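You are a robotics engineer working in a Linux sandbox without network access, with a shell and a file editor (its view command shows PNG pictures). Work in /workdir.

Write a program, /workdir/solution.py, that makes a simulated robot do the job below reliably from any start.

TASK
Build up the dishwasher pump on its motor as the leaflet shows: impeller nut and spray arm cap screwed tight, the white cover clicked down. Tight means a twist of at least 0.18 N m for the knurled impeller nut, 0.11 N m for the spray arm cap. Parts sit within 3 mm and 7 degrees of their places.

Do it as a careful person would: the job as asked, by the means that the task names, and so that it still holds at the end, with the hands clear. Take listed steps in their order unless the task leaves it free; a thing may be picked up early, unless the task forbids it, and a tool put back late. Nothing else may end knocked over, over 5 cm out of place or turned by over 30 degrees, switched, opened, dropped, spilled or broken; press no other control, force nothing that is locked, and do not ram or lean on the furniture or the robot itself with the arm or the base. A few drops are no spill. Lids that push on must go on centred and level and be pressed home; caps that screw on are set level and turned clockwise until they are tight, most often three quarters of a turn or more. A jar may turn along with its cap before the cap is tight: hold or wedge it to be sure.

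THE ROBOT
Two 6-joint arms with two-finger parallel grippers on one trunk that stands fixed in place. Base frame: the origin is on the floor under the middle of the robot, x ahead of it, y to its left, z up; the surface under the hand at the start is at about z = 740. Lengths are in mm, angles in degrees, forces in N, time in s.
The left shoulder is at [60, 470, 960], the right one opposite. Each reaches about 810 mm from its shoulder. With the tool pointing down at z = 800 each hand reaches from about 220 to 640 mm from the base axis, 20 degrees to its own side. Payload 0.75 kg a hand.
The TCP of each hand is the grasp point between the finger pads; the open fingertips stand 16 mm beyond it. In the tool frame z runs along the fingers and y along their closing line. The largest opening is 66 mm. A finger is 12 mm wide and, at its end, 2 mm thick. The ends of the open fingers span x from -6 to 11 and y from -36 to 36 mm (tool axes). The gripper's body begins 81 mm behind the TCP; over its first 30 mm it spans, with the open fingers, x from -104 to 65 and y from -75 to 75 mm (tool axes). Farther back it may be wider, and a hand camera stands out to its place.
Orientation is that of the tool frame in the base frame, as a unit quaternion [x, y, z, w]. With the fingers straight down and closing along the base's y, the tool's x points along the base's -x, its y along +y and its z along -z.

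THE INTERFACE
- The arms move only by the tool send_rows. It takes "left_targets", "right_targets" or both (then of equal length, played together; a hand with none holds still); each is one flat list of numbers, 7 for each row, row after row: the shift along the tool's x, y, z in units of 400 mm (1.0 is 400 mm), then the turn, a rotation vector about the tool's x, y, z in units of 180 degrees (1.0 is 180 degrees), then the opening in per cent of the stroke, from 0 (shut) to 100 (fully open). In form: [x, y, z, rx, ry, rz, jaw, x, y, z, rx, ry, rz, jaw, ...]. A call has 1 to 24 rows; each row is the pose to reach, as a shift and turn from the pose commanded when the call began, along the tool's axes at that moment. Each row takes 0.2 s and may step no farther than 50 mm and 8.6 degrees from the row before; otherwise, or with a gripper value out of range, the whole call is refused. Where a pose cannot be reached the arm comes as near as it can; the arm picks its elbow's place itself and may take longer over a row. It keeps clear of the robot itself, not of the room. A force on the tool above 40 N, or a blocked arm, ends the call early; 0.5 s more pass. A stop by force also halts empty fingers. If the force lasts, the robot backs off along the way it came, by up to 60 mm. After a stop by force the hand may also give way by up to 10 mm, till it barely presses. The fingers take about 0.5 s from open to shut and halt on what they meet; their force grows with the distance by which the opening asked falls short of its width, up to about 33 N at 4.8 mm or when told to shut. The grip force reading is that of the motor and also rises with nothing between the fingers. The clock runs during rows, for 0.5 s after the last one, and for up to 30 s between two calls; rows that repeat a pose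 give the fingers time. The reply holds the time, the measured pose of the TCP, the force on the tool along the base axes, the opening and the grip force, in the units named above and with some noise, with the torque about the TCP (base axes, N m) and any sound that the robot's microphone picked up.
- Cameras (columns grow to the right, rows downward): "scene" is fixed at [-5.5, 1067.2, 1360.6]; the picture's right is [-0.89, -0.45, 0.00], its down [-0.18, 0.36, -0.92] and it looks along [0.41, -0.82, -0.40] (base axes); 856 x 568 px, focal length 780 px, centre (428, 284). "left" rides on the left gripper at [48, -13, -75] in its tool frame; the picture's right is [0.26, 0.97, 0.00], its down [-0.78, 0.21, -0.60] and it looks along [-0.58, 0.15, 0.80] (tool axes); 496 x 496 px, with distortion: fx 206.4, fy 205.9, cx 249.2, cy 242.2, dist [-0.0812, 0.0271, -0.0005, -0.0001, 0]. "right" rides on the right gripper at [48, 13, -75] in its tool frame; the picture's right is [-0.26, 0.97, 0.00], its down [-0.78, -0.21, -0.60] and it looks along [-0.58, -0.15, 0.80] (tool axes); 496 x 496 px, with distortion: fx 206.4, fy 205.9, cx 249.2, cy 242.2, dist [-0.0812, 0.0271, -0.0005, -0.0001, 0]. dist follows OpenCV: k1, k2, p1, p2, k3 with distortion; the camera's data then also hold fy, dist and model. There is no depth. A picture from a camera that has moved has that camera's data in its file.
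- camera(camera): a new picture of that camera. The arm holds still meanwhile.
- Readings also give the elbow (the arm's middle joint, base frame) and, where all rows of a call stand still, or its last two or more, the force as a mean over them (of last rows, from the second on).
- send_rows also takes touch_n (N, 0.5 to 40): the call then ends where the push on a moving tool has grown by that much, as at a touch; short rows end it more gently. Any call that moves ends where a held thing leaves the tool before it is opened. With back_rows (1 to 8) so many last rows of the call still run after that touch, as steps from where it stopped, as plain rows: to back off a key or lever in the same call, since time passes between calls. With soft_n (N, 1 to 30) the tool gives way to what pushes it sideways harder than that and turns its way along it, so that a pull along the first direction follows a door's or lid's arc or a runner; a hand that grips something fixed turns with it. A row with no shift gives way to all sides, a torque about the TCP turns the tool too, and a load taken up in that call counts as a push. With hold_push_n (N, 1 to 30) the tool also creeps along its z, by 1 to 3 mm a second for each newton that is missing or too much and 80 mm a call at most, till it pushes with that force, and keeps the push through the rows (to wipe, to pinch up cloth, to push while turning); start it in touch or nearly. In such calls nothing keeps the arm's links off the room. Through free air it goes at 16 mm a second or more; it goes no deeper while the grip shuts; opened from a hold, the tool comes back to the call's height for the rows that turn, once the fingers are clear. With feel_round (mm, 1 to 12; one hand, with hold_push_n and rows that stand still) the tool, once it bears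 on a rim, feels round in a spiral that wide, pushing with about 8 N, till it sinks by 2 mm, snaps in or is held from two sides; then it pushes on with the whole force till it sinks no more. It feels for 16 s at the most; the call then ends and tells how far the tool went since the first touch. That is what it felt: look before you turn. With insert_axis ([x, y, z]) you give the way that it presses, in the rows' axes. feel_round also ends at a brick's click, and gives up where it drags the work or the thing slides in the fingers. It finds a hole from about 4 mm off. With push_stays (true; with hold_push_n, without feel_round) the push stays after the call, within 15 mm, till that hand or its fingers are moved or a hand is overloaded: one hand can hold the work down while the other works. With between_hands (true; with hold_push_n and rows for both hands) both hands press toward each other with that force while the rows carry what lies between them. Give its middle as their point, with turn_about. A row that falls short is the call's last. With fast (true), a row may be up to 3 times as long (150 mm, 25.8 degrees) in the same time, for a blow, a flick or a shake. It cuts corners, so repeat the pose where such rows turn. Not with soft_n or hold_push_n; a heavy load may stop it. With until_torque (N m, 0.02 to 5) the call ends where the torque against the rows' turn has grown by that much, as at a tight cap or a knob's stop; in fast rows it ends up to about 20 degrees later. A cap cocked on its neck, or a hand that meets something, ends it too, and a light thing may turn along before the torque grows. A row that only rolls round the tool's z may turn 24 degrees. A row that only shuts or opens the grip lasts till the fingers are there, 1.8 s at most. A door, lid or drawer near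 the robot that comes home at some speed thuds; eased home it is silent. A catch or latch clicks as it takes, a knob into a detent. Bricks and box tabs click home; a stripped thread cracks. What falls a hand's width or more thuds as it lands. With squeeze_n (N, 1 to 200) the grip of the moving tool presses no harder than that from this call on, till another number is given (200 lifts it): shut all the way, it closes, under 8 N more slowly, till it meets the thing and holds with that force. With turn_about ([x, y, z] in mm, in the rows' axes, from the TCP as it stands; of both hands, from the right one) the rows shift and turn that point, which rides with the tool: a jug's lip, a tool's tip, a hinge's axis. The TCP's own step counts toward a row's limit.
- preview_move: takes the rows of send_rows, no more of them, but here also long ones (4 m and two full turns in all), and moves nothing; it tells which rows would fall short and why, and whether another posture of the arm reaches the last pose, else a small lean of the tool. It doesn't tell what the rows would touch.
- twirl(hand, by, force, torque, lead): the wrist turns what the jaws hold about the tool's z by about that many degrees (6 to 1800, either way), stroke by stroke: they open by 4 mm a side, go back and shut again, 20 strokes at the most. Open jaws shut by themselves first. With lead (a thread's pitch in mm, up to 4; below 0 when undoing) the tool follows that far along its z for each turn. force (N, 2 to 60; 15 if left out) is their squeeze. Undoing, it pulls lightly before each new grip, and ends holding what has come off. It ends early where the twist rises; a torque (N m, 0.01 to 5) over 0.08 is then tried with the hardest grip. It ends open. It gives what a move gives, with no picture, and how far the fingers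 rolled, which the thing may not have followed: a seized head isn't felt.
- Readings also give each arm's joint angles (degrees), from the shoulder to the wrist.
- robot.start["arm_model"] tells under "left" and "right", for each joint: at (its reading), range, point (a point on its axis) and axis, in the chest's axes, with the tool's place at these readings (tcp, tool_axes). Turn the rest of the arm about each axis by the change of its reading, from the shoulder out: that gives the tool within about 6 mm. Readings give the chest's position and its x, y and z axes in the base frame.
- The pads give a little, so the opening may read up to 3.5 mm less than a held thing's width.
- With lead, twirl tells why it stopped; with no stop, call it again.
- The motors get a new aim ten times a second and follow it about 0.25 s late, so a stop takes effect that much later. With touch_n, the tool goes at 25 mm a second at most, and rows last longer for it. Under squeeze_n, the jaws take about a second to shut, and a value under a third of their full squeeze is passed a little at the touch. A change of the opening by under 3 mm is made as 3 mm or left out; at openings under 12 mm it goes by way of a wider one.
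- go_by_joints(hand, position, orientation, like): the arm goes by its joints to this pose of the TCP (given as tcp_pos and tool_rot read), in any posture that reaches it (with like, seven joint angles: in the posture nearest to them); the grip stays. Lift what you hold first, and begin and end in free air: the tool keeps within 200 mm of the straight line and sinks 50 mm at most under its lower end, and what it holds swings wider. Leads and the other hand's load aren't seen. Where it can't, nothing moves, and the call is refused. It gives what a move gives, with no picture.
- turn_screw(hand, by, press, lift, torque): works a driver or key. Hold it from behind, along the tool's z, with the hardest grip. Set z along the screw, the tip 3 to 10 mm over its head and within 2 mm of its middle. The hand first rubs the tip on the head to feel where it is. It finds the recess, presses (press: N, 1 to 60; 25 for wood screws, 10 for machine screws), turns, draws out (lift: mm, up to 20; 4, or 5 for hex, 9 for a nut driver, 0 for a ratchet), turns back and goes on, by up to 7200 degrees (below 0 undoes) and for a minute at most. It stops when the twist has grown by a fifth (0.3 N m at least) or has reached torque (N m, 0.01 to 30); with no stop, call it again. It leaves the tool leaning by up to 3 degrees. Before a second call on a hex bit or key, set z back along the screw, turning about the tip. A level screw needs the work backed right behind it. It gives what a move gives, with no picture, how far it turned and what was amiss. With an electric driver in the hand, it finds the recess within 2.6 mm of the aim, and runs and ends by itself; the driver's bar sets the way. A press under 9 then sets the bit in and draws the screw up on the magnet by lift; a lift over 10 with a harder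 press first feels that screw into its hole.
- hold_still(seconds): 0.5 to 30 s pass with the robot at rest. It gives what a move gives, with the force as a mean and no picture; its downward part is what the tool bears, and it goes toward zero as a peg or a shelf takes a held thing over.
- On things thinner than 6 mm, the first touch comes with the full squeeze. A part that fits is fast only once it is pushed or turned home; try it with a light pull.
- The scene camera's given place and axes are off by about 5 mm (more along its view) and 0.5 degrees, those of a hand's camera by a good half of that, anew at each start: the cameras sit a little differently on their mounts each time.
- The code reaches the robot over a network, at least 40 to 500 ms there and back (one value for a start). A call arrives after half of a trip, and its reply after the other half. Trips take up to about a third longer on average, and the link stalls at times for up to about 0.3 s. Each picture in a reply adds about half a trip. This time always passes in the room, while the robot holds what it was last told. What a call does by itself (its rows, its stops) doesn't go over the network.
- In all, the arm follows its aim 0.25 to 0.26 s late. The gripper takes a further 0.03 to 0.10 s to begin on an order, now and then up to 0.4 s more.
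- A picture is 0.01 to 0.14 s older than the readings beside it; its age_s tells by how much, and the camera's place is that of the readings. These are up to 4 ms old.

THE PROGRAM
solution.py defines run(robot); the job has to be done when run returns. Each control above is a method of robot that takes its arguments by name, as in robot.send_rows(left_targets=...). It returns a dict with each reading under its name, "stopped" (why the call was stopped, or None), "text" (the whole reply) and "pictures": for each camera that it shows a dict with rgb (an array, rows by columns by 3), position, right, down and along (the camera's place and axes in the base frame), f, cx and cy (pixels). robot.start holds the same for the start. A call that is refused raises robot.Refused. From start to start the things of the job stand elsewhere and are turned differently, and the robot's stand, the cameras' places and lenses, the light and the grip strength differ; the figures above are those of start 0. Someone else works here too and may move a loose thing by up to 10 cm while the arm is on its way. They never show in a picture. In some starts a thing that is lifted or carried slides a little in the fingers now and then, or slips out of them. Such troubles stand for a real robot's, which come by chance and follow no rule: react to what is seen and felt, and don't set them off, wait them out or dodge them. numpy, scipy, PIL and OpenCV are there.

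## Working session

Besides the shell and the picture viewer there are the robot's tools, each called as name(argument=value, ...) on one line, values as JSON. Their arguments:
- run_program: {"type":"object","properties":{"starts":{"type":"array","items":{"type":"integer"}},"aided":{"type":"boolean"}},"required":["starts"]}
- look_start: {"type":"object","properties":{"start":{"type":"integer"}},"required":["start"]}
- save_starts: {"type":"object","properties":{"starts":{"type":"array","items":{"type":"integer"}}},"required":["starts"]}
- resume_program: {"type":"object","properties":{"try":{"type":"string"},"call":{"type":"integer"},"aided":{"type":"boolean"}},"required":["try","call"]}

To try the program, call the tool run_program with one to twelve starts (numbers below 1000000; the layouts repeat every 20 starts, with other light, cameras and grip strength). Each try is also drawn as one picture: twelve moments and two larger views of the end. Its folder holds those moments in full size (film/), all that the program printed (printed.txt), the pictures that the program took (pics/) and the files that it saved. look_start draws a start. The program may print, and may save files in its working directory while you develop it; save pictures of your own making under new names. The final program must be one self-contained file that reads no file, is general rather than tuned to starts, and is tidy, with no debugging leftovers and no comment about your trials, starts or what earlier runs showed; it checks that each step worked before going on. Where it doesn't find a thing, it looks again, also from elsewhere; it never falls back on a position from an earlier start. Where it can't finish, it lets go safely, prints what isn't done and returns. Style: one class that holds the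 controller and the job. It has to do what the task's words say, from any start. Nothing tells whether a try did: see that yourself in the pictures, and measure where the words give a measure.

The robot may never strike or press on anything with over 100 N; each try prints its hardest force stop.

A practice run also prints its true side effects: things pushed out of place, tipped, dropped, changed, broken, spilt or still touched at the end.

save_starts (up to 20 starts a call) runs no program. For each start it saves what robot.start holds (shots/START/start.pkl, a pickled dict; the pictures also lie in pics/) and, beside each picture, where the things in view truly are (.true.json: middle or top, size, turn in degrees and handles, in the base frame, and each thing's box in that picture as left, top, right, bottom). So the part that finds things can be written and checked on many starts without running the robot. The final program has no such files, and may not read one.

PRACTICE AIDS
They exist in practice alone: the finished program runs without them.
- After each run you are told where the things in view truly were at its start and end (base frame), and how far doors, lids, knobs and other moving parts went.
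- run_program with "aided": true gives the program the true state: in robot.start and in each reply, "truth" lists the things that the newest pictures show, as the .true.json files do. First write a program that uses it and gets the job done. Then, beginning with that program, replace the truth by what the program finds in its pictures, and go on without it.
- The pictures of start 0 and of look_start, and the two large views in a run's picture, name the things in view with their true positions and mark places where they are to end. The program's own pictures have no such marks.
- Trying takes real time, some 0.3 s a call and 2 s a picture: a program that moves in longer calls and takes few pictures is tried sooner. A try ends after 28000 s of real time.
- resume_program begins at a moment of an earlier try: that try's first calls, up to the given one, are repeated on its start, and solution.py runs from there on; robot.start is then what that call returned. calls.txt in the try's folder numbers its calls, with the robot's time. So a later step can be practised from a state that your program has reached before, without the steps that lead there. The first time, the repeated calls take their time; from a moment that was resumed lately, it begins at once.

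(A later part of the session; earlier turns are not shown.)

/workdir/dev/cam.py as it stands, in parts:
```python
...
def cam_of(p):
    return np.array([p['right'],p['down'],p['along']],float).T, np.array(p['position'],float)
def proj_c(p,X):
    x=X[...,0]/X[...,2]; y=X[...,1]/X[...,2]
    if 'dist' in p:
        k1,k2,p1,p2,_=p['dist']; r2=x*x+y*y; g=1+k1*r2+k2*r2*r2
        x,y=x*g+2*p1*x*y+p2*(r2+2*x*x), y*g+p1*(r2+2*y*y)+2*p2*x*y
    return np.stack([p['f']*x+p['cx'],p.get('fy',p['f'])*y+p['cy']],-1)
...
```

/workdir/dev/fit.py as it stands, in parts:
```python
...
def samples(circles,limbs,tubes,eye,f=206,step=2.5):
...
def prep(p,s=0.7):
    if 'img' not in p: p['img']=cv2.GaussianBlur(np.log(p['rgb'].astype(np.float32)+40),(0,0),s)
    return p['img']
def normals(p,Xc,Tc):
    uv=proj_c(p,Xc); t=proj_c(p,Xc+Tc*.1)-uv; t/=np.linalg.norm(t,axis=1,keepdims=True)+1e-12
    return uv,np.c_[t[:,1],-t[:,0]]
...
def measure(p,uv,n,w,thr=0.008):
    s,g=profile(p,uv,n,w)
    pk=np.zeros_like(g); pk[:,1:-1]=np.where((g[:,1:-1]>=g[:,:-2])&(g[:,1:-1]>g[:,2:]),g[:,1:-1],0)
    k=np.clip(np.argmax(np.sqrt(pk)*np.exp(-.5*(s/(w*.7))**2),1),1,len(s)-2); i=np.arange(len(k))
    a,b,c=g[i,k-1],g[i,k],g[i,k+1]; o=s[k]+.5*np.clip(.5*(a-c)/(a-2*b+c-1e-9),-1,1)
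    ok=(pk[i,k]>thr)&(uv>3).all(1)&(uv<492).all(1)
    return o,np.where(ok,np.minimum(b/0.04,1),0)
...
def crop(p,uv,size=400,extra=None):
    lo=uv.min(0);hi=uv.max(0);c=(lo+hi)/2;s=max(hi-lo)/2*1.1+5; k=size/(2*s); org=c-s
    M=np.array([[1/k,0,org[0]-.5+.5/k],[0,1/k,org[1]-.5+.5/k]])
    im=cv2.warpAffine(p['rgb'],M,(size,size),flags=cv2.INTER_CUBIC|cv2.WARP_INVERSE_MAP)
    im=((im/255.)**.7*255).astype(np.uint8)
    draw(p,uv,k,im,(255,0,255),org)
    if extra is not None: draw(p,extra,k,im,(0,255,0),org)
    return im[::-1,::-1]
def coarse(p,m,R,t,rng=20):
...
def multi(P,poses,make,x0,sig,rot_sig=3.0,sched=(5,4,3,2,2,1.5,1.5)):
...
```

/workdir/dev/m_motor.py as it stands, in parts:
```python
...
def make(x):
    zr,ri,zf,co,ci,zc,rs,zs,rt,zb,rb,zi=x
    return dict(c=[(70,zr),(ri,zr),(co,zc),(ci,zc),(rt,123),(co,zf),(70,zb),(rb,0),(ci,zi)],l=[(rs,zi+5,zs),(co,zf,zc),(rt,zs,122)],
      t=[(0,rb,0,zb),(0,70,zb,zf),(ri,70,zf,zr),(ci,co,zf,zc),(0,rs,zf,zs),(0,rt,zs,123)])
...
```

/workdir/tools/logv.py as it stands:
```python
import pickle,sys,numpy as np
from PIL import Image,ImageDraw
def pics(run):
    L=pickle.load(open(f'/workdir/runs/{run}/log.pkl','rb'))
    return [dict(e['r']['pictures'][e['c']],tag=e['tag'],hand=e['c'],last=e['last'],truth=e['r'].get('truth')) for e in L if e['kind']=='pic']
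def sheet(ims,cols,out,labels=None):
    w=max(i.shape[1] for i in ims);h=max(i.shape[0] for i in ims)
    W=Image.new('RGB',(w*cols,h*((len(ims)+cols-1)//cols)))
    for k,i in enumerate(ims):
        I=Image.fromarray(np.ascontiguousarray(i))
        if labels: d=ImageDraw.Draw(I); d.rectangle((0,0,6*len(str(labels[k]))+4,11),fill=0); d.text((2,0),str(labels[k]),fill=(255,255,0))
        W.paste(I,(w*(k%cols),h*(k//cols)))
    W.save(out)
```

View /workdir/tmp/a.png

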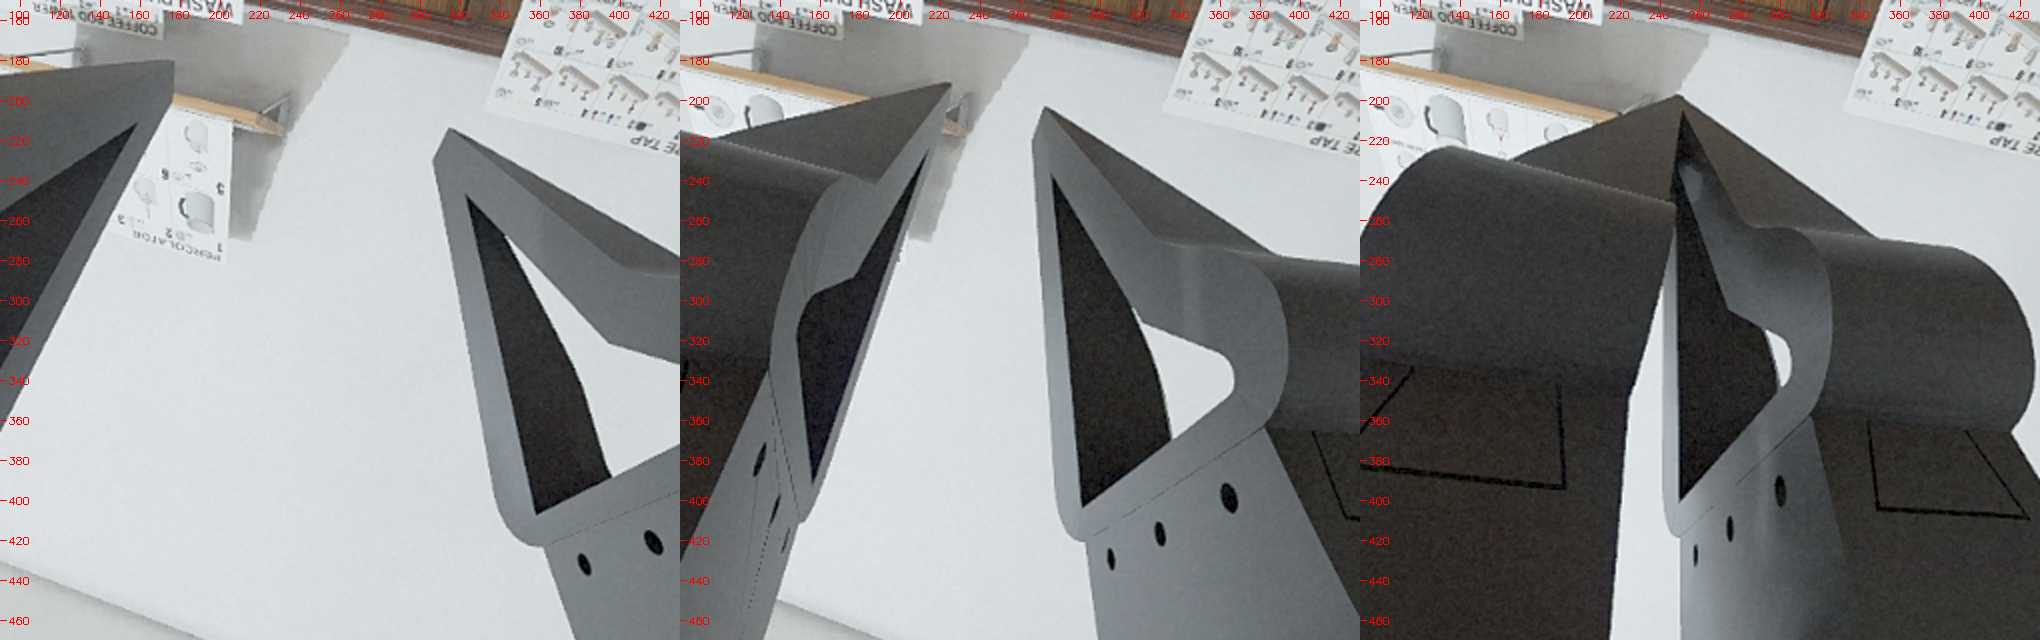

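```bash
cd /workdir; cat > dev/m_finger.py <<'EOF'
import sys; sys.path.insert(0,'/workdir/tools'); sys.path.insert(0,'/workdir/dev')
from logv import *; from fit import *
np.set_printoptions(precision=2,suppress=True,linewidth=170)
G=[]
for s in (8,10,16):
    P=pics(f'007_start{s}'); G+=[P[0:3],P[4:7]]
def mount(p):
    h=p['hand']; R=Rot.from_quat(p['last'][h+'_tool_rot']).as_matrix(); Rc,c=cam_of(p)
    U,_,V=np.linalg.svd(R.T@Rc); return U@V, R.T@(c-p['last'][h+'_tcp_pos'])
for g in G[:2]: print(mount(g[0])[0].T.round(4).tolist(),mount(g[0])[1])
def lines(x,gap):
    xa,xc,xd,yd,ya,yc=x; out=[]
    for s in(-1,1):
        o=np.array([0,s*gap/2,0]); m=np.array([1,s,1])
        A=np.array([xa,0,16]);B=np.array([-6,0,16]);C=np.array([xc,yc,-34]);A2=np.array([xa,ya,16]);D=np.array([xd,yd,-14])
        for a,b,n,f in((A,B,6,.25),(B,C,30,.05),(A2,D,25,.05)):
            k=np.linspace(f,1-f,n)[:,None]; out.append(np.c_[(a+(b-a)*k)*m+o,np.tile((b-a)*m/np.linalg.norm(b-a),(n,1))])
    out=np.vstack(out); return out[:,:3],out[:,3:]
x=np.array([6,-6,14,14,1.5,0.]); M=[mount(g[0]) for g in G]; D=[np.zeros(6) for g in G]
def tocam(k,d,X,T):
    R=M[k][0]@Rot.from_rotvec(d[:3],degrees=True).as_matrix(); return (X-M[k][1]-d[3:])@R,T@R
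def gap(p): return p['last'][p['hand']+'_finger_gap']
import itertools
for k,g in enumerate(G):
    best=(-1,)
    img=[prep(p,1.5).mean(-1) for p in g]
    for d in itertools.product(np.arange(-9,10,1.),repeat=3):
        sc=0
        for p,im in list(zip(g,img))[:2]:
            uv,n=normals(p,*tocam(k,np.r_[0,0,0,d],*lines(x,gap(p)))); a=(uv+2*n).astype(np.float32)[None]; b=(uv-2*n).astype(np.float32)[None]
            sc+=np.abs(cv2.remap(im,a[...,0],a[...,1],1)-cv2.remap(im,b[...,0],b[...,1],1))[0][np.r_[0:36,61:97]].sum()
        if sc>best[0]: best=(sc,d)
    D[k][3:]=best[1]; print(best)
    for p in g: del p['img']
for w in (14,10,8,5,4,3,2,2):
    obs=[]
    for k,g in enumerate(G):
        for p in g:
            uv,n=normals(p,*tocam(k,D[k],*lines(x,gap(p)))); o,wt=measure(p,uv,n,w,.05); obs.append((k,p,uv+n*o[:,None],n,wt))
    def res(v):
        out=[v[6:].reshape(-1,6)[:,:3].ravel()/.3]
        for k,p,um,n,wt in obs:
            e=((proj_c(p,tocam(k,v[6+6*k:][:6],*lines(v[:6],gap(p)))[0])-um)*n).sum(1)*wt/.3
            out.append(np.sign(e)*np.sqrt(np.log1p((e/w)**2))*w)
        return np.concatenate(out)
    r=least_squares(res,np.r_[x,np.ravel(D)],max_nfev=10); x=r.x[:6]; D=list(r.x[6:].reshape(-1,6)); print(w,x,np.sqrt((r.fun**2).mean())*.3)
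print(np.array(D))
ims=[]
for k in (0,1,2,5):
    for p in G[k][::2]: ims.append(crop(p,proj_c(p,tocam(k,D[k],*lines(x,gap(p)))[0]),450))
sheet(ims,4,'/workdir/tmp/a.png')
EOF
time python3 dev/m_finger.py
```

```text
[[0.2559, 0.9667, 0.0009], [-0.7747, 0.2056, -0.598], [-0.5783, 0.1523, 0.8015]] [ 48.5  -12.55 -73.88]
[[-0.256, 0.9667, -0.0015], [-0.7742, -0.206, -0.5985], [-0.5789, -0.152, 0.8011]] [ 48.13  12.96 -74.14]
(np.float32(64.69156), (np.float64(-2.0), np.float64(3.0), np.float64(2.0)))
(np.float32(61.370754), (np.float64(4.0), np.float64(1.0), np.float64(-5.0)))
(np.float32(59.529152), (np.float64(-2.0), np.float64(1.0), np.float64(1.0)))
(np.float32(52.655647), (np.float64(2.0), np.float64(1.0), np.float64(-1.0)))
(np.float32(58.892845), (np.float64(-1.0), np.float64(3.0), np.float64(4.0)))
(np.float32(44.90121), (np.float64(-5.0), np.float64(-4.0), np.float64(9.0)))
14 [  3.98 -20.17  10.34  14.66   2.57   4.15] 1.1922012806602171
10 [  3.26 -25.14   9.55  14.97   2.66   5.49] 0.7946632034617749
8 [  3.32 -25.65   9.45  15.2    2.44   5.64] 0.6788114746768199
5 [  3.36 -25.05   9.5   15.09   2.37   5.38] 0.5255356692992299
4 [  3.4  -24.75   9.5   15.11   2.25   5.24] 0.44086344095707686
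3 [  3.43 -24.52   9.54  15.09   2.25   5.16] 0.3700806641280311
2 [  3.41 -24.4    9.6   14.96   2.39   5.13] 0.2722084452057728
2 [  3.41 -24.16   9.65  14.95   2.5    5.05] 0.2290289191868171
[[-0.11  0.69  0.16 -5.93  1.1   0.92]
 [ 0.1  -0.17 -0.    0.63  1.95 -5.62]
 [-0.22  0.2  -0.32 -5.3  -0.14 -0.84]
 [-0.37 -0.21 -0.02 -1.9   2.61 -1.89]
 [ 0.39  0.55 -0.06 -5.48  1.23  2.85]
 [-0.13  0.11  0.08 -5.13 -1.88  3.89]]
real	0m26.267s
user	0m33.684s
sys	0m0.108s
```

View /workdir/tmp/a.png

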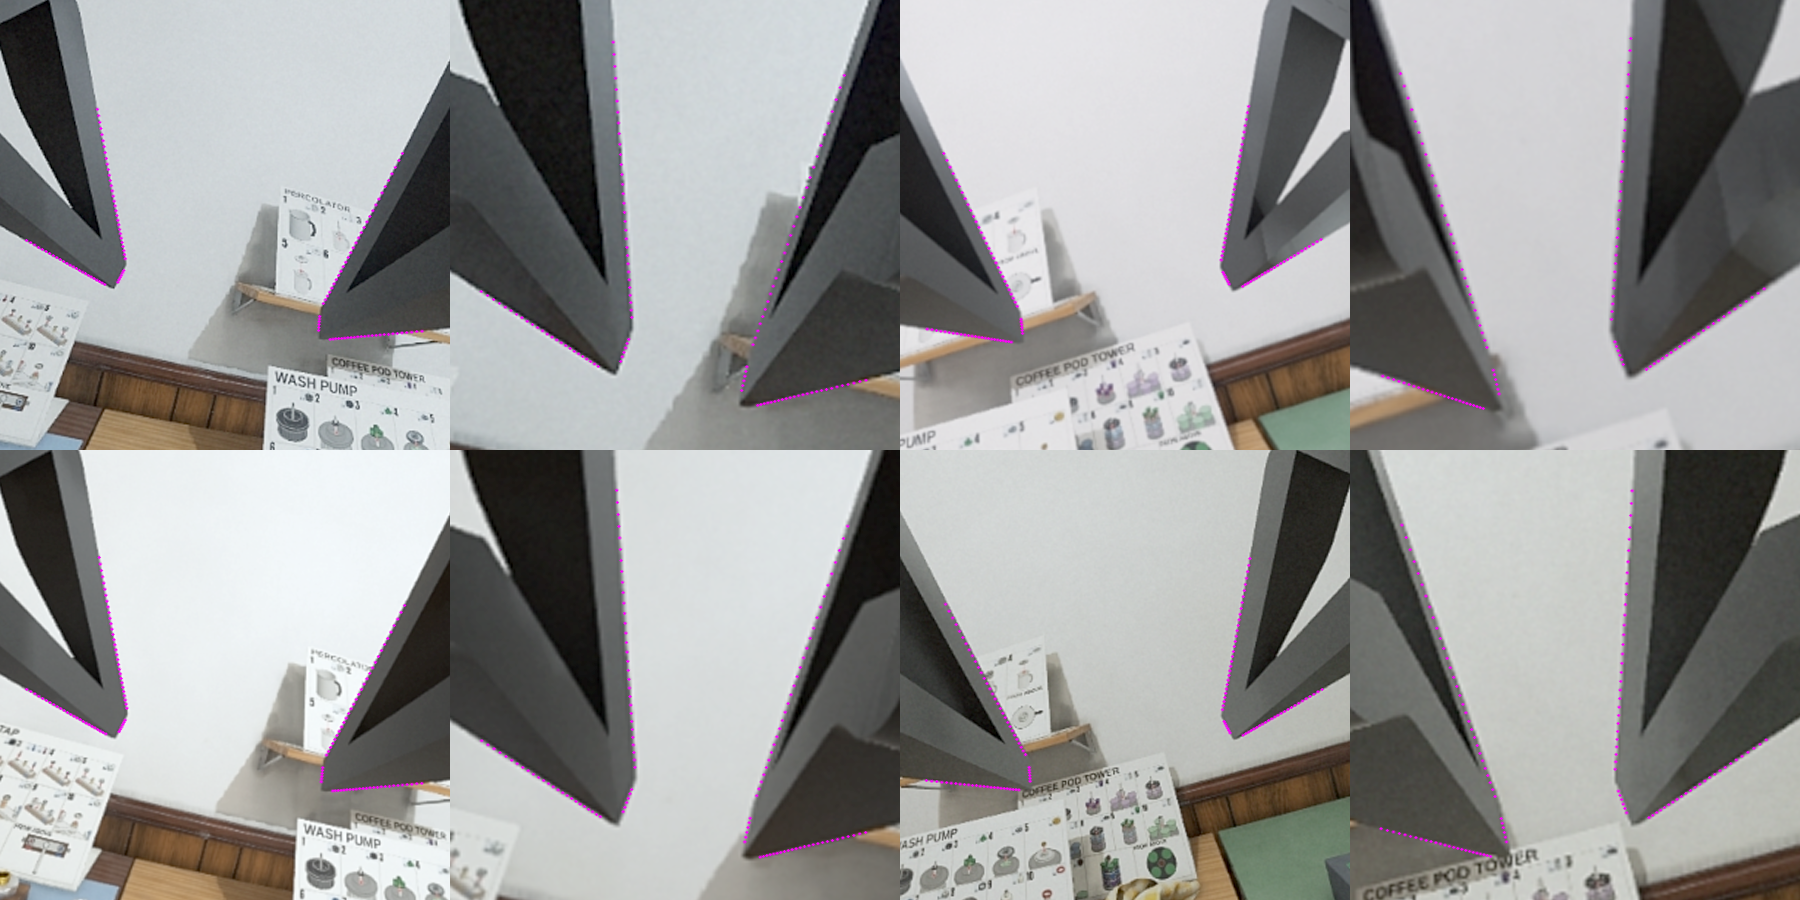

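```bash
cd /workdir; cat > dev/m_finger.py <<'EOF'
import sys; sys.path.insert(0,'/workdir/tools'); sys.path.insert(0,'/workdir/dev')
from logv import *; from fit import *
from scipy.sparse import lil_matrix
np.set_printoptions(precision=2,suppress=True,linewidth=170)
G=[]
for s in (8,10,16):
    P=pics(f'007_start{s}'); G+=[P[0:3],P[4:7]]
for s in range(20):
    if s in (8,10,16): continue
    st=pickle.load(open(f'/workdir/shots/{s}/start.pkl','rb'))
    for h in('left','right'): G.append([dict(st['pictures'][h],hand=h,last=st)])
def mount(p):
    s=1 if p['hand']=='left' else -1
    R=np.array([[0.256*s, 0.9667, 0.0], [-0.7745, 0.2055*s, -0.5983], [-0.5785, 0.1525*s, 0.8013]]).T
    U,_,V=np.linalg.svd(R); return U@V,np.array([48.15,-12.9*s,-74.4])
def lines(x,gap):
    out=[]
    for s in(-1,1):
        o=np.array([0,s*gap/2,0]); m=np.array([1,s,1])
        L=[(np.array([3,x[0],x[1]]),np.array([-2,x[2],x[3]]),5,0),(np.array([x[4],x[5],13]),np.array([x[6],x[7],-34]),30,0),(np.array([x[8],x[9],12]),np.array([x[10],x[11],-10]),25,0)]
        for a,b,n,f in L:
            k=np.linspace(f,1-f,n)[:,None]; out.append(np.c_[(a+(b-a)*k)*m+o,np.tile((b-a)*m/np.linalg.norm(b-a),(n,1))])
    out=np.vstack(out); return out[:,:3],out[:,3:]
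x=np.array([0,16,0,16,-4,.3,-20.5,5,7.5,4,12.5,13.3]); M=[mount(g[0]) for g in G]; D=[np.zeros(6) for g in G]
def tocam(k,d,X,T):
    R=M[k][0]@Rot.from_rotvec(d[:3],degrees=True).as_matrix(); return (X-M[k][1]-d[3:])@R,T@R
def gap(p): return p['last'][p['hand']+'_finger_gap']
import itertools
O=np.array(list(itertools.product(np.arange(-10,10.1,.7),repeat=3)))
for k,g in enumerate(G):
    p=g[0]; im=prep(p,1.2).mean(-1); del p['img']
    X,T=tocam(k,np.zeros(6),*lines(x,gap(p))); uv,n=normals(p,X,T); U=proj_c(p,X[None]-(O@M[k][0])[:,None])
    a=(U+2*n).astype(np.float32); b=(U-2*n).astype(np.float32)
    sc=np.minimum(np.abs(cv2.remap(im,a[...,0],a[...,1],1)-cv2.remap(im,b[...,0],b[...,1],1)),.6).mean(1)
    D[k][3:]=O[sc.argmax()]
n0=len(x)
for w in (6,4,3,2,2,1.5):
    obs=[]
    for k,g in enumerate(G):
        for p in g:
            uv,n=normals(p,*tocam(k,D[k],*lines(x,gap(p)))); o,wt=measure(p,uv,n,w,.05); obs.append((k,p,uv+n*o[:,None],n,wt))
    def res(v):
        out=[(v[n0:].reshape(-1,6)/[.3,.3,.3,3,3,3]).ravel()*3]
        for k,p,um,n,wt in obs:
            e=((proj_c(p,tocam(k,v[n0+6*k:][:6],*lines(v[:n0],gap(p)))[0])-um)*n).sum(1)*wt/.3
            out.append(np.sign(e)*np.sqrt(np.log1p((e/w)**2))*w)
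        return np.concatenate(out)
    S=lil_matrix((6*len(G)+120*len(obs),n0+6*len(G)))
    for i in range(6*len(G)): S[i,n0+i]=1
    for i,o in enumerate(obs): S[6*len(G)+120*i:6*len(G)+120*i+120,:n0]=1; S[6*len(G)+120*i:6*len(G)+120*i+120,n0+6*o[0]:n0+6*o[0]+6]=1
    from scipy.optimize._numdiff import approx_derivative
    r=least_squares(res,np.r_[x,np.ravel(D)],jac=lambda v:approx_derivative(res,v,method='2-point',abs_step=1e-5,sparsity=S).toarray(),max_nfev=8); x=r.x[:n0]; D=list(r.x[n0:].reshape(-1,6)); print(w,x,np.sqrt((r.fun**2).mean())*.3)
D=np.array(D); print(D[:6]); print(D.mean(0),D.std(0),np.abs(D).max(0)); print((np.sqrt((r.fun[6*len(G):].reshape(-1,120)**2).mean(1))*.3))
ims=[]
for k in (0,1,2,5):
    for p in G[k][::2]:
        uv=proj_c(p,tocam(k,D[k],*lines(x,gap(p)))[0]); ims.append(crop(p,uv[uv[:,1]<270],450))
sheet(ims,4,'/workdir/tmp/a.png')
EOF
time python3 dev/m_finger.py
```

```text
6 [  0.18  16.62  -0.01  16.03  -2.85   0.44 -19.58   5.13   8.9    4.66  13.6   13.55] 0.4437660769413689
4 [ -0.02  16.08  -0.01  15.32  -2.58   0.34 -19.34   5.03   8.91   4.48  13.58  13.42] 0.3227245388116287
3 [ -0.08  15.96   0.03  15.15  -2.48   0.3  -19.25   5.     8.93   4.43  13.58  13.4 ] 0.26941858454382966
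2 [ -0.08  15.94   0.03  15.12  -2.43   0.28 -19.18   4.96   8.94   4.38  13.57  13.38] 0.2269108102986088
2 [ -0.09  15.94   0.03  15.1   -2.42   0.28 -19.17   4.95   8.94   4.38  13.57  13.38] 0.2234329114319991
1.5 [ -0.07  15.95   0.03  15.13  -2.39   0.27 -19.13   4.93   8.95   4.35  13.57  13.37] 0.20134209194953423
[[-0.12  0.47  0.14 -0.74  1.78  1.55]
 [-0.02 -0.09  0.05  5.44  1.97 -4.98]
 [-0.03  0.19 -0.27 -0.25  0.31 -0.31]
 [-0.15 -0.13 -0.02  2.81  2.51 -1.84]
 [ 0.33  0.35 -0.07 -0.19  1.81  3.87]
 [-0.02 -0.02  0.23 -0.13 -1.24  2.65]]
[ 0.    0.05  0.08  0.    0.11 -0.  ] [0.09 0.11 0.18 2.52 1.7  2.74] [0.33 0.47 0.47 8.48 4.3  6.72]
[0.16 0.12 0.2  0.16 0.14 0.24 0.14 0.13 0.15 0.18 0.14 0.22 0.14 0.13 0.18 0.11 0.13 0.14 0.15 0.16 0.2  0.18 0.17 0.19 0.17 0.18 0.14 0.15 0.14 0.12 0.16 0.15 0.24
 0.2  0.15 0.15 0.17 0.16 0.2  0.18 0.18 0.17 0.14 0.19 0.18 0.14 0.17 0.2  0.25 0.17 0.18 0.19]
real	0m20.782s
user	0m31.364s
sys	0m1.270s
```

View /workdir/tmp/a.png

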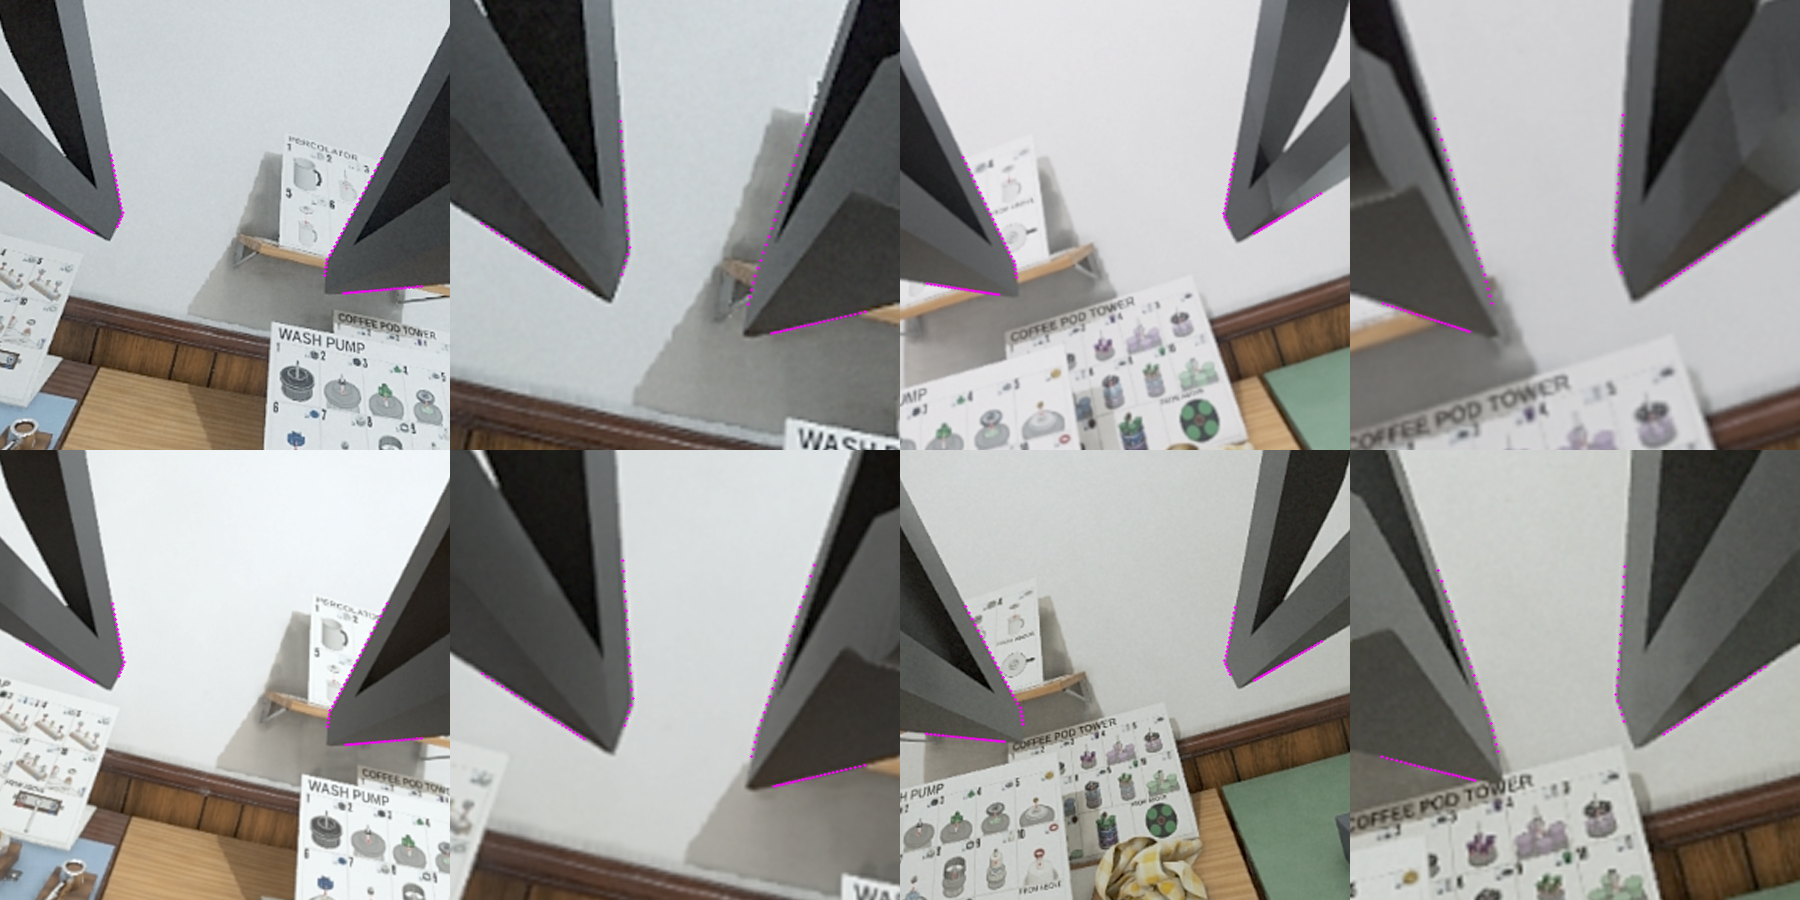

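```bash
cd /workdir
cat > dev/m_parts.py <<'EOF'
import sys; sys.path.insert(0,'/workdir/tools'); sys.path.insert(0,'/workdir/dev')
from logv import *; from fit import *
np.set_printoptions(precision=2,suppress=True,linewidth=170)
P=pics('006_start8'); T={}
for p in P:
    for t in p['truth']: T.setdefault(t['name'],t)
T['red bearing ring']['centre']=[373,-165,748]
def ring(ro,h): return lambda x:dict(c=[(ro,h),(x[0],h-x[1]),(ro,0),(x[0],0)],l=[(ro,0,h)],t=[(x[0],ro,0,h)])
def imp(h): return lambda x:dict(c=[(x[0],x[1]),(x[0],0),(x[2],h),(x[3],h-.7)],l=[(x[2],14,h)],t=[(x[3],x[0],0,x[1]),(x[3],x[2],0,h)])
S={'shaft seal':(ring(14,9),[5.3,.5],[1,.3]),'brass washer':(ring(11,8),[5.5,.5],[1,.3]),'knurled impeller nut':(ring(12.7,12),[4.2,.5],[1,.3]),'red bearing ring':(ring(20,8),[13,.3],[1,.3]),
'green drain impeller':(imp(29),[28,3,9,5.5],[.5,1,1,1]),'blue wash impeller':(imp(20),[29,3,9,5.5],[.5,1,1,1]),
'pump plate':(lambda x:dict(c=[(46,x[0]),(46,0),(x[1],x[3]),(x[2],x[3]),(x[4],13),(x[5],13),(x[4],x[0])],l=[],t=[(x[5],46,0,x[0]),(x[2],x[1],0,x[3]),(x[5],x[4],0,13)]),[4,41,38,8,16,9.5],[1,2,2,2,2,2]),
'mesh filter':(lambda x:dict(c=[(65,45),(x[0],45),(65,0),(x[0],0),(65,x[1]),(x[0],x[1]),(65,x[2]),(x[0],x[2])],l=[(65,0,45)],t=[(x[0],65,0,45)]),[61.5,41,4],[1,2,2]),
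'pump cover':(lambda x:dict(c=[(x[4],x[0]),(46,0),(x[1],102),(x[2],102),(x[3],x[0])],l=[(46,0,x[0]),(x[1],x[0],102)],t=[(0,46,0,x[0]),(x[2],x[1],x[0],102)]),[50,12,8.5,12,45.5],[5,1,1,1,1]),
'spray arm':(lambda x:dict(c=[(25,18),(x[0],18),(25,0),(x[0],0)],l=[],t=[(x[0],25,0,18)]),[13],[1]),
'spray arm cap':(lambda x:dict(c=[(x[0],x[1]),(x[2],0)],l=[(x[2],0,x[3])],t=[(0,x[2],0,x[3]),(0,x[0],0,x[1])]),[18,24,19.7,18],[1,2,1,2])}
ims=[];lab=[]
for name in sys.argv[1:]:
    name=[n for n in S if name in n][0]; make,x0,sig=S[name]
    Q=[p for p in P if p['tag']==name]; poses=[]
    for p in Q:
        R,c=cam_of(p); t=R.T@(np.r_[T[name]['centre'][:2],744]-c); R0=R.T@Rot.from_rotvec([2.2,0,0] if p['hand']=='left' else [-3.5,-2,0],degrees=True).as_matrix(); poses.append((R0,coarse(p,make(x0),R0,t,32)))
    x,poses,rms=multi(Q,poses,make,x0,np.array(sig),sched=(4,3,3,2,2,1.5,1.5))
    print(name,x,rms); m=make(x)
    for p,(R,t) in zip(Q,poses):
        X,Tt,I,A=samples(m['c'],m['l'],m['t'],-R.T@t,step=4); uv=proj_c(p,X@R.T+t); ims.append(crop(p,uv[(uv>0).all(1)&(uv<496).all(1)],400))
        Rc,c=cam_of(p); print('   ',Rc@t+c-np.r_[T[name]['centre'][:2],744], Rc@R[:,2]*57.3)
sheet(ims,4,'/workdir/tmp/a.png')
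EOF
time python3 dev/m_parts.py plate filter cover 'arm cap'
```

```text
pump plate [ 2.91 40.47 38.26  7.89 16.76 10.72] 0.27972698721533834
    [-1.77 -2.15  0.52] [ 4.13 -1.45 57.14]
    [-1.19 -0.61  2.38] [ 1.08 -1.39 57.27]
    [-3.35 -3.71  0.41] [ 1.97 -3.18 57.18]
    [-3.66  3.02 -0.5 ] [ 2.85 -5.56 56.95]
mesh filter [61.51 39.87  7.03] 0.2510530830751762
    [-2.22  0.92  1.87] [ 0.98 -1.6  57.28]
    [-1.76  2.39  3.37] [ 0.47 -1.87 57.26]
    [-4.2  -5.28 -1.73] [ 1.06 -0.8  57.28]
    [-3.55  8.    3.77] [-4.95 -2.2  57.04]
pump cover [52.8  12.36  8.41 11.77 44.92] 0.24734425878759236
    [10.29 -7.28 -3.66] [-2.55  3.34 57.15]
    [15.22 -9.8  -2.9 ] [-5.69  4.94 56.8 ]
    [ 4.47  3.04 -1.48] [-2.94  2.6  57.17]
    [ 9.55 12.29 -7.67] [-2.08  4.27 57.1 ]
spray arm cap [17.84 21.01 20.6  18.  ] 0.23986862162628572
    [ 10.2    2.33 -12.86] [-1.36  2.36 57.22]
    [10.57 -2.66 -3.34] [-1.51  3.86 57.15]
    [ 7.84  7.24 -9.54] [-1.28  2.47 57.23]
    [ 13.89  -9.1  -15.64] [-2.05  2.56 57.2 ]
real	0m25.425s
user	0m29.588s
sys	0m2.414s
```

View /workdir/tmp/a.png

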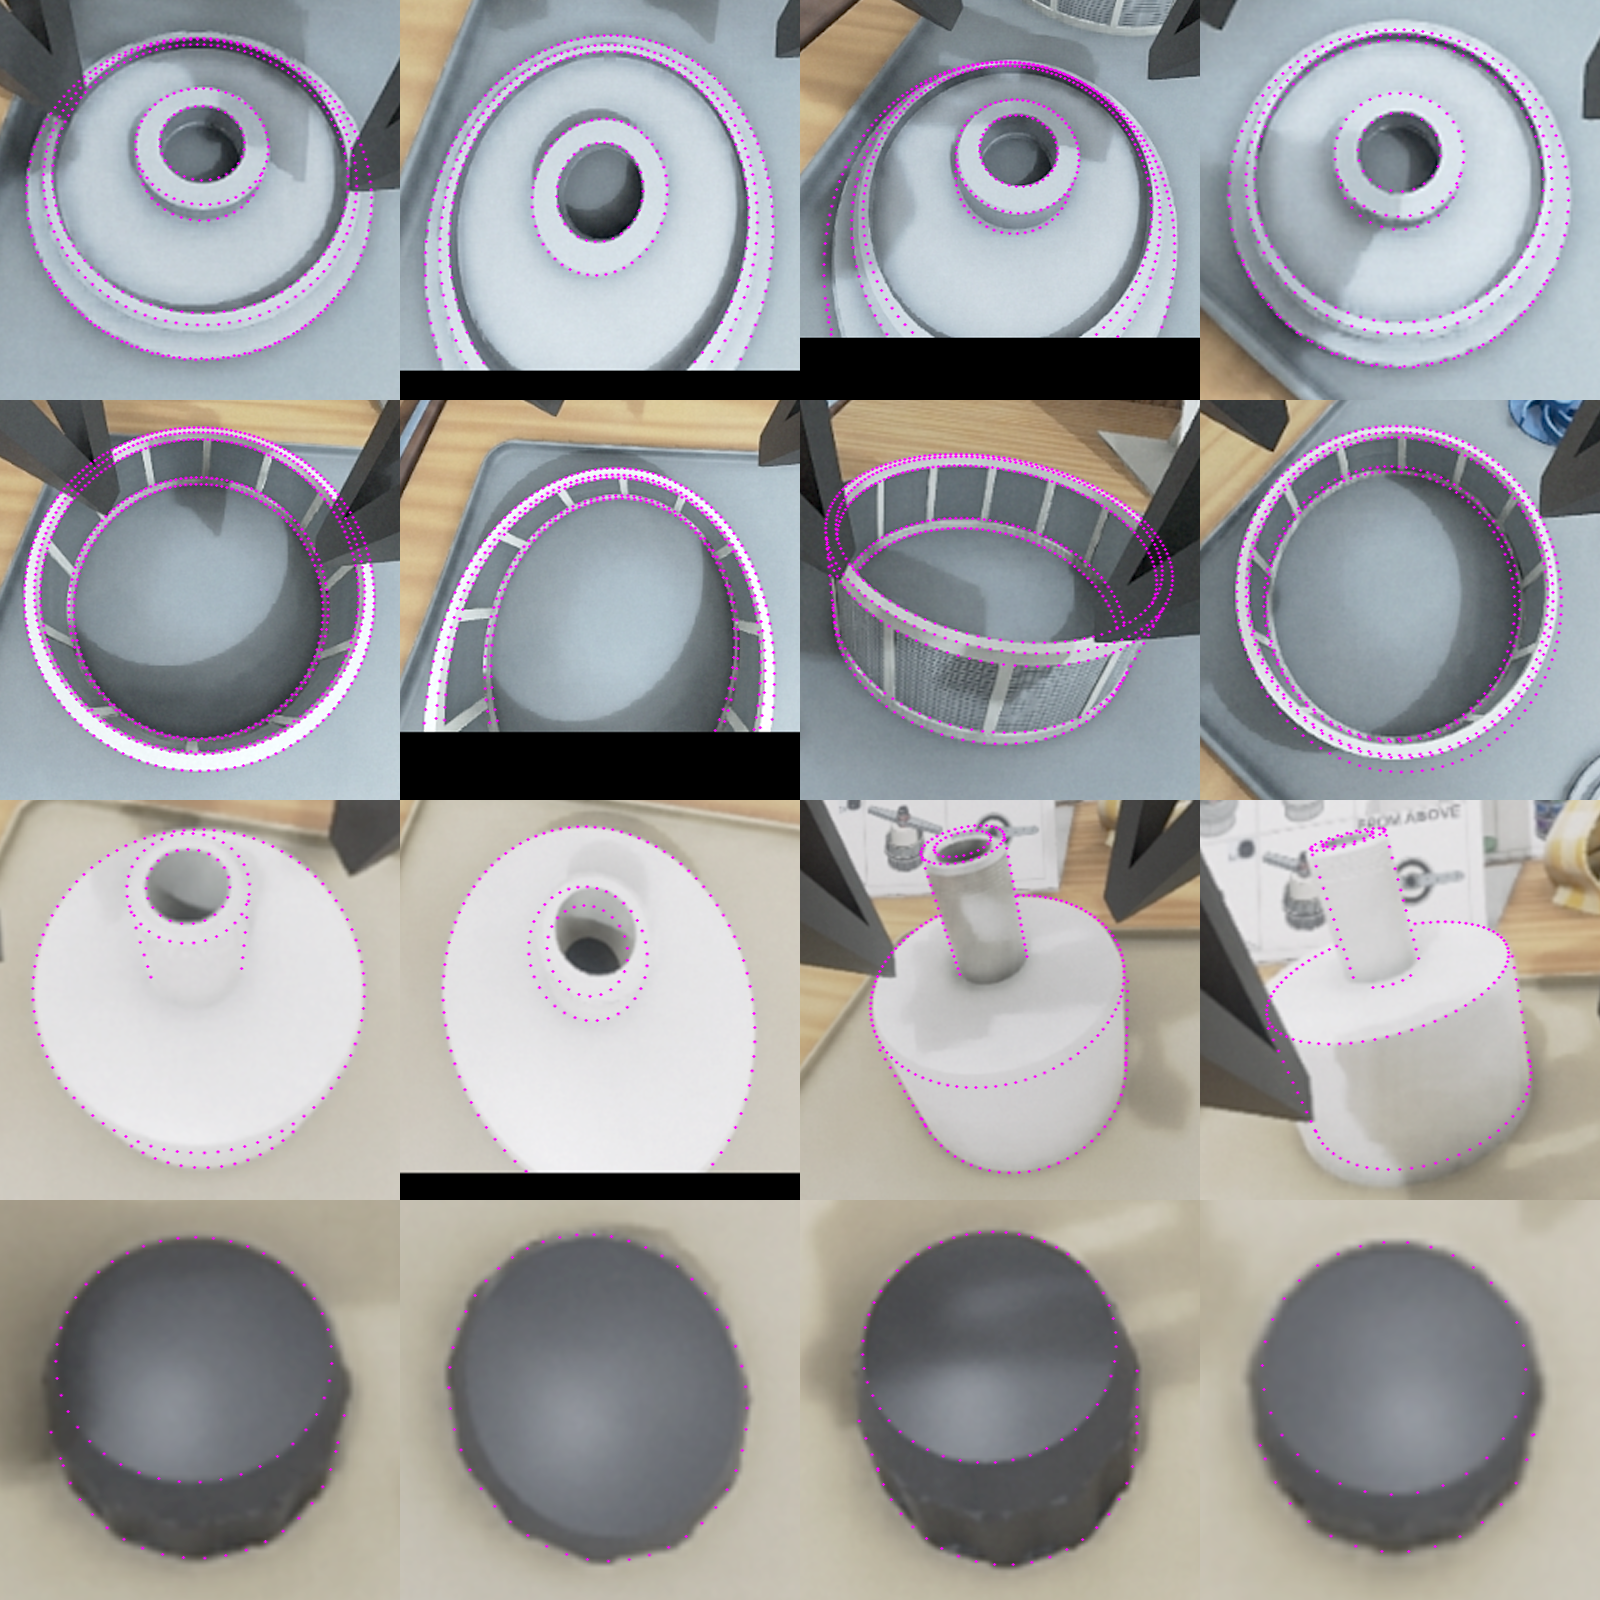

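```bash
cd /workdir; sed -i "s/'spray arm':(lambda/'spray arm$':(lambda/; s/Q=\[p for p in P if p\['tag'\]==name\]/name=name.rstrip('$'); Q=[p for p in P if p['tag']==name]/; s/,400))/,300))/; s/sheet(ims,4/sheet(ims,7/" dev/m_parts.py; python3 dev/m_parts.py seal washer nut green blue 'bearing' 'arm$'
```

```text
shaft seal [5.37 0.55] 0.25389513251805146
    [ 0.32  2.44 -1.02] [ 0.13 -0.54 57.3 ]
    [0.67 3.63 1.58] [ 0.31 -2.02 57.26]
    [-2.7   0.61 -1.97] [-0.25 -1.14 57.29]
    [ 0.66  6.84 -1.54] [-1.2  -3.49 57.17]
brass washer [5.68 0.76] 0.26245339305252746
    [ 1.22  1.52 -2.97] [-0.56 -0.92 57.28]
    [ 0.99  3.59 -4.13] [-0.38 -2.31 57.24]
    [-1.05 -1.7  -5.09] [ 0.31 -1.25 57.28]
    [-0.37  4.98 -5.54] [ 0.68 -0.7  57.29]
knurled impeller nut [4.32 0.85] 0.23259345650347932
    [-0.23  0.72  0.1 ] [ 1.63 -2.42 57.23]
    [ 0.95  0.58 -1.11] [-2.13 -2.4  57.21]
    [-1.72 -2.29 -2.1 ] [ 1.23 -2.27 57.24]
    [-0.39  4.29 -1.06] [ 0.98 -2.15 57.25]
green drain impeller [27.81  3.28  9.16  5.19] 0.30023862437984516
    [-2.7   1.54  4.1 ] [ 0.63 -1.33 57.28]
    [-0.93  2.46  4.17] [ 0.94 -1.64 57.27]
    [-5.64 -0.55  3.12] [-1.2  -1.06 57.28]
    [-1.86  7.28  3.27] [ 0.7  -1.81 57.27]
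blue wash impeller [30.07  0.27  9.27  5.24] 0.3097864076247064
    [-0.23  1.29  2.09] [-1.87 -0.85 57.26]
    [0.67 1.81 2.92] [-1.17 -2.63 57.23]
    [-2.54 -1.74 -0.36] [-1.76 -0.05 57.27]
    [-0.84  5.9   1.78] [ 0.6  -0.7  57.29]
red bearing ring [13.28  0.42] 0.28239000493285943
    [ 8.04  1.31 -9.42] [-2.85  2.18 57.18]
    [11.22 -2.42 -6.72] [-4.92  4.68 56.9 ]
    [ 5.63  5.68 -6.57] [-2.34  2.53 57.2 ]
    [ 8.88 -7.66 -7.52] [-1.59  1.51 57.26]
spray arm [13.27] 0.2739528299397418
    [ 7.02 -0.54 -9.6 ] [-3.41  1.79 57.16]
    [ 7.66 -6.52 -8.19] [-1.13  4.82 57.09]
    [ 5.62  4.6  -5.5 ] [-0.65  3.07 57.21]
    [  3.72 -11.76  -9.83] [-0.72  5.94 56.99]
```

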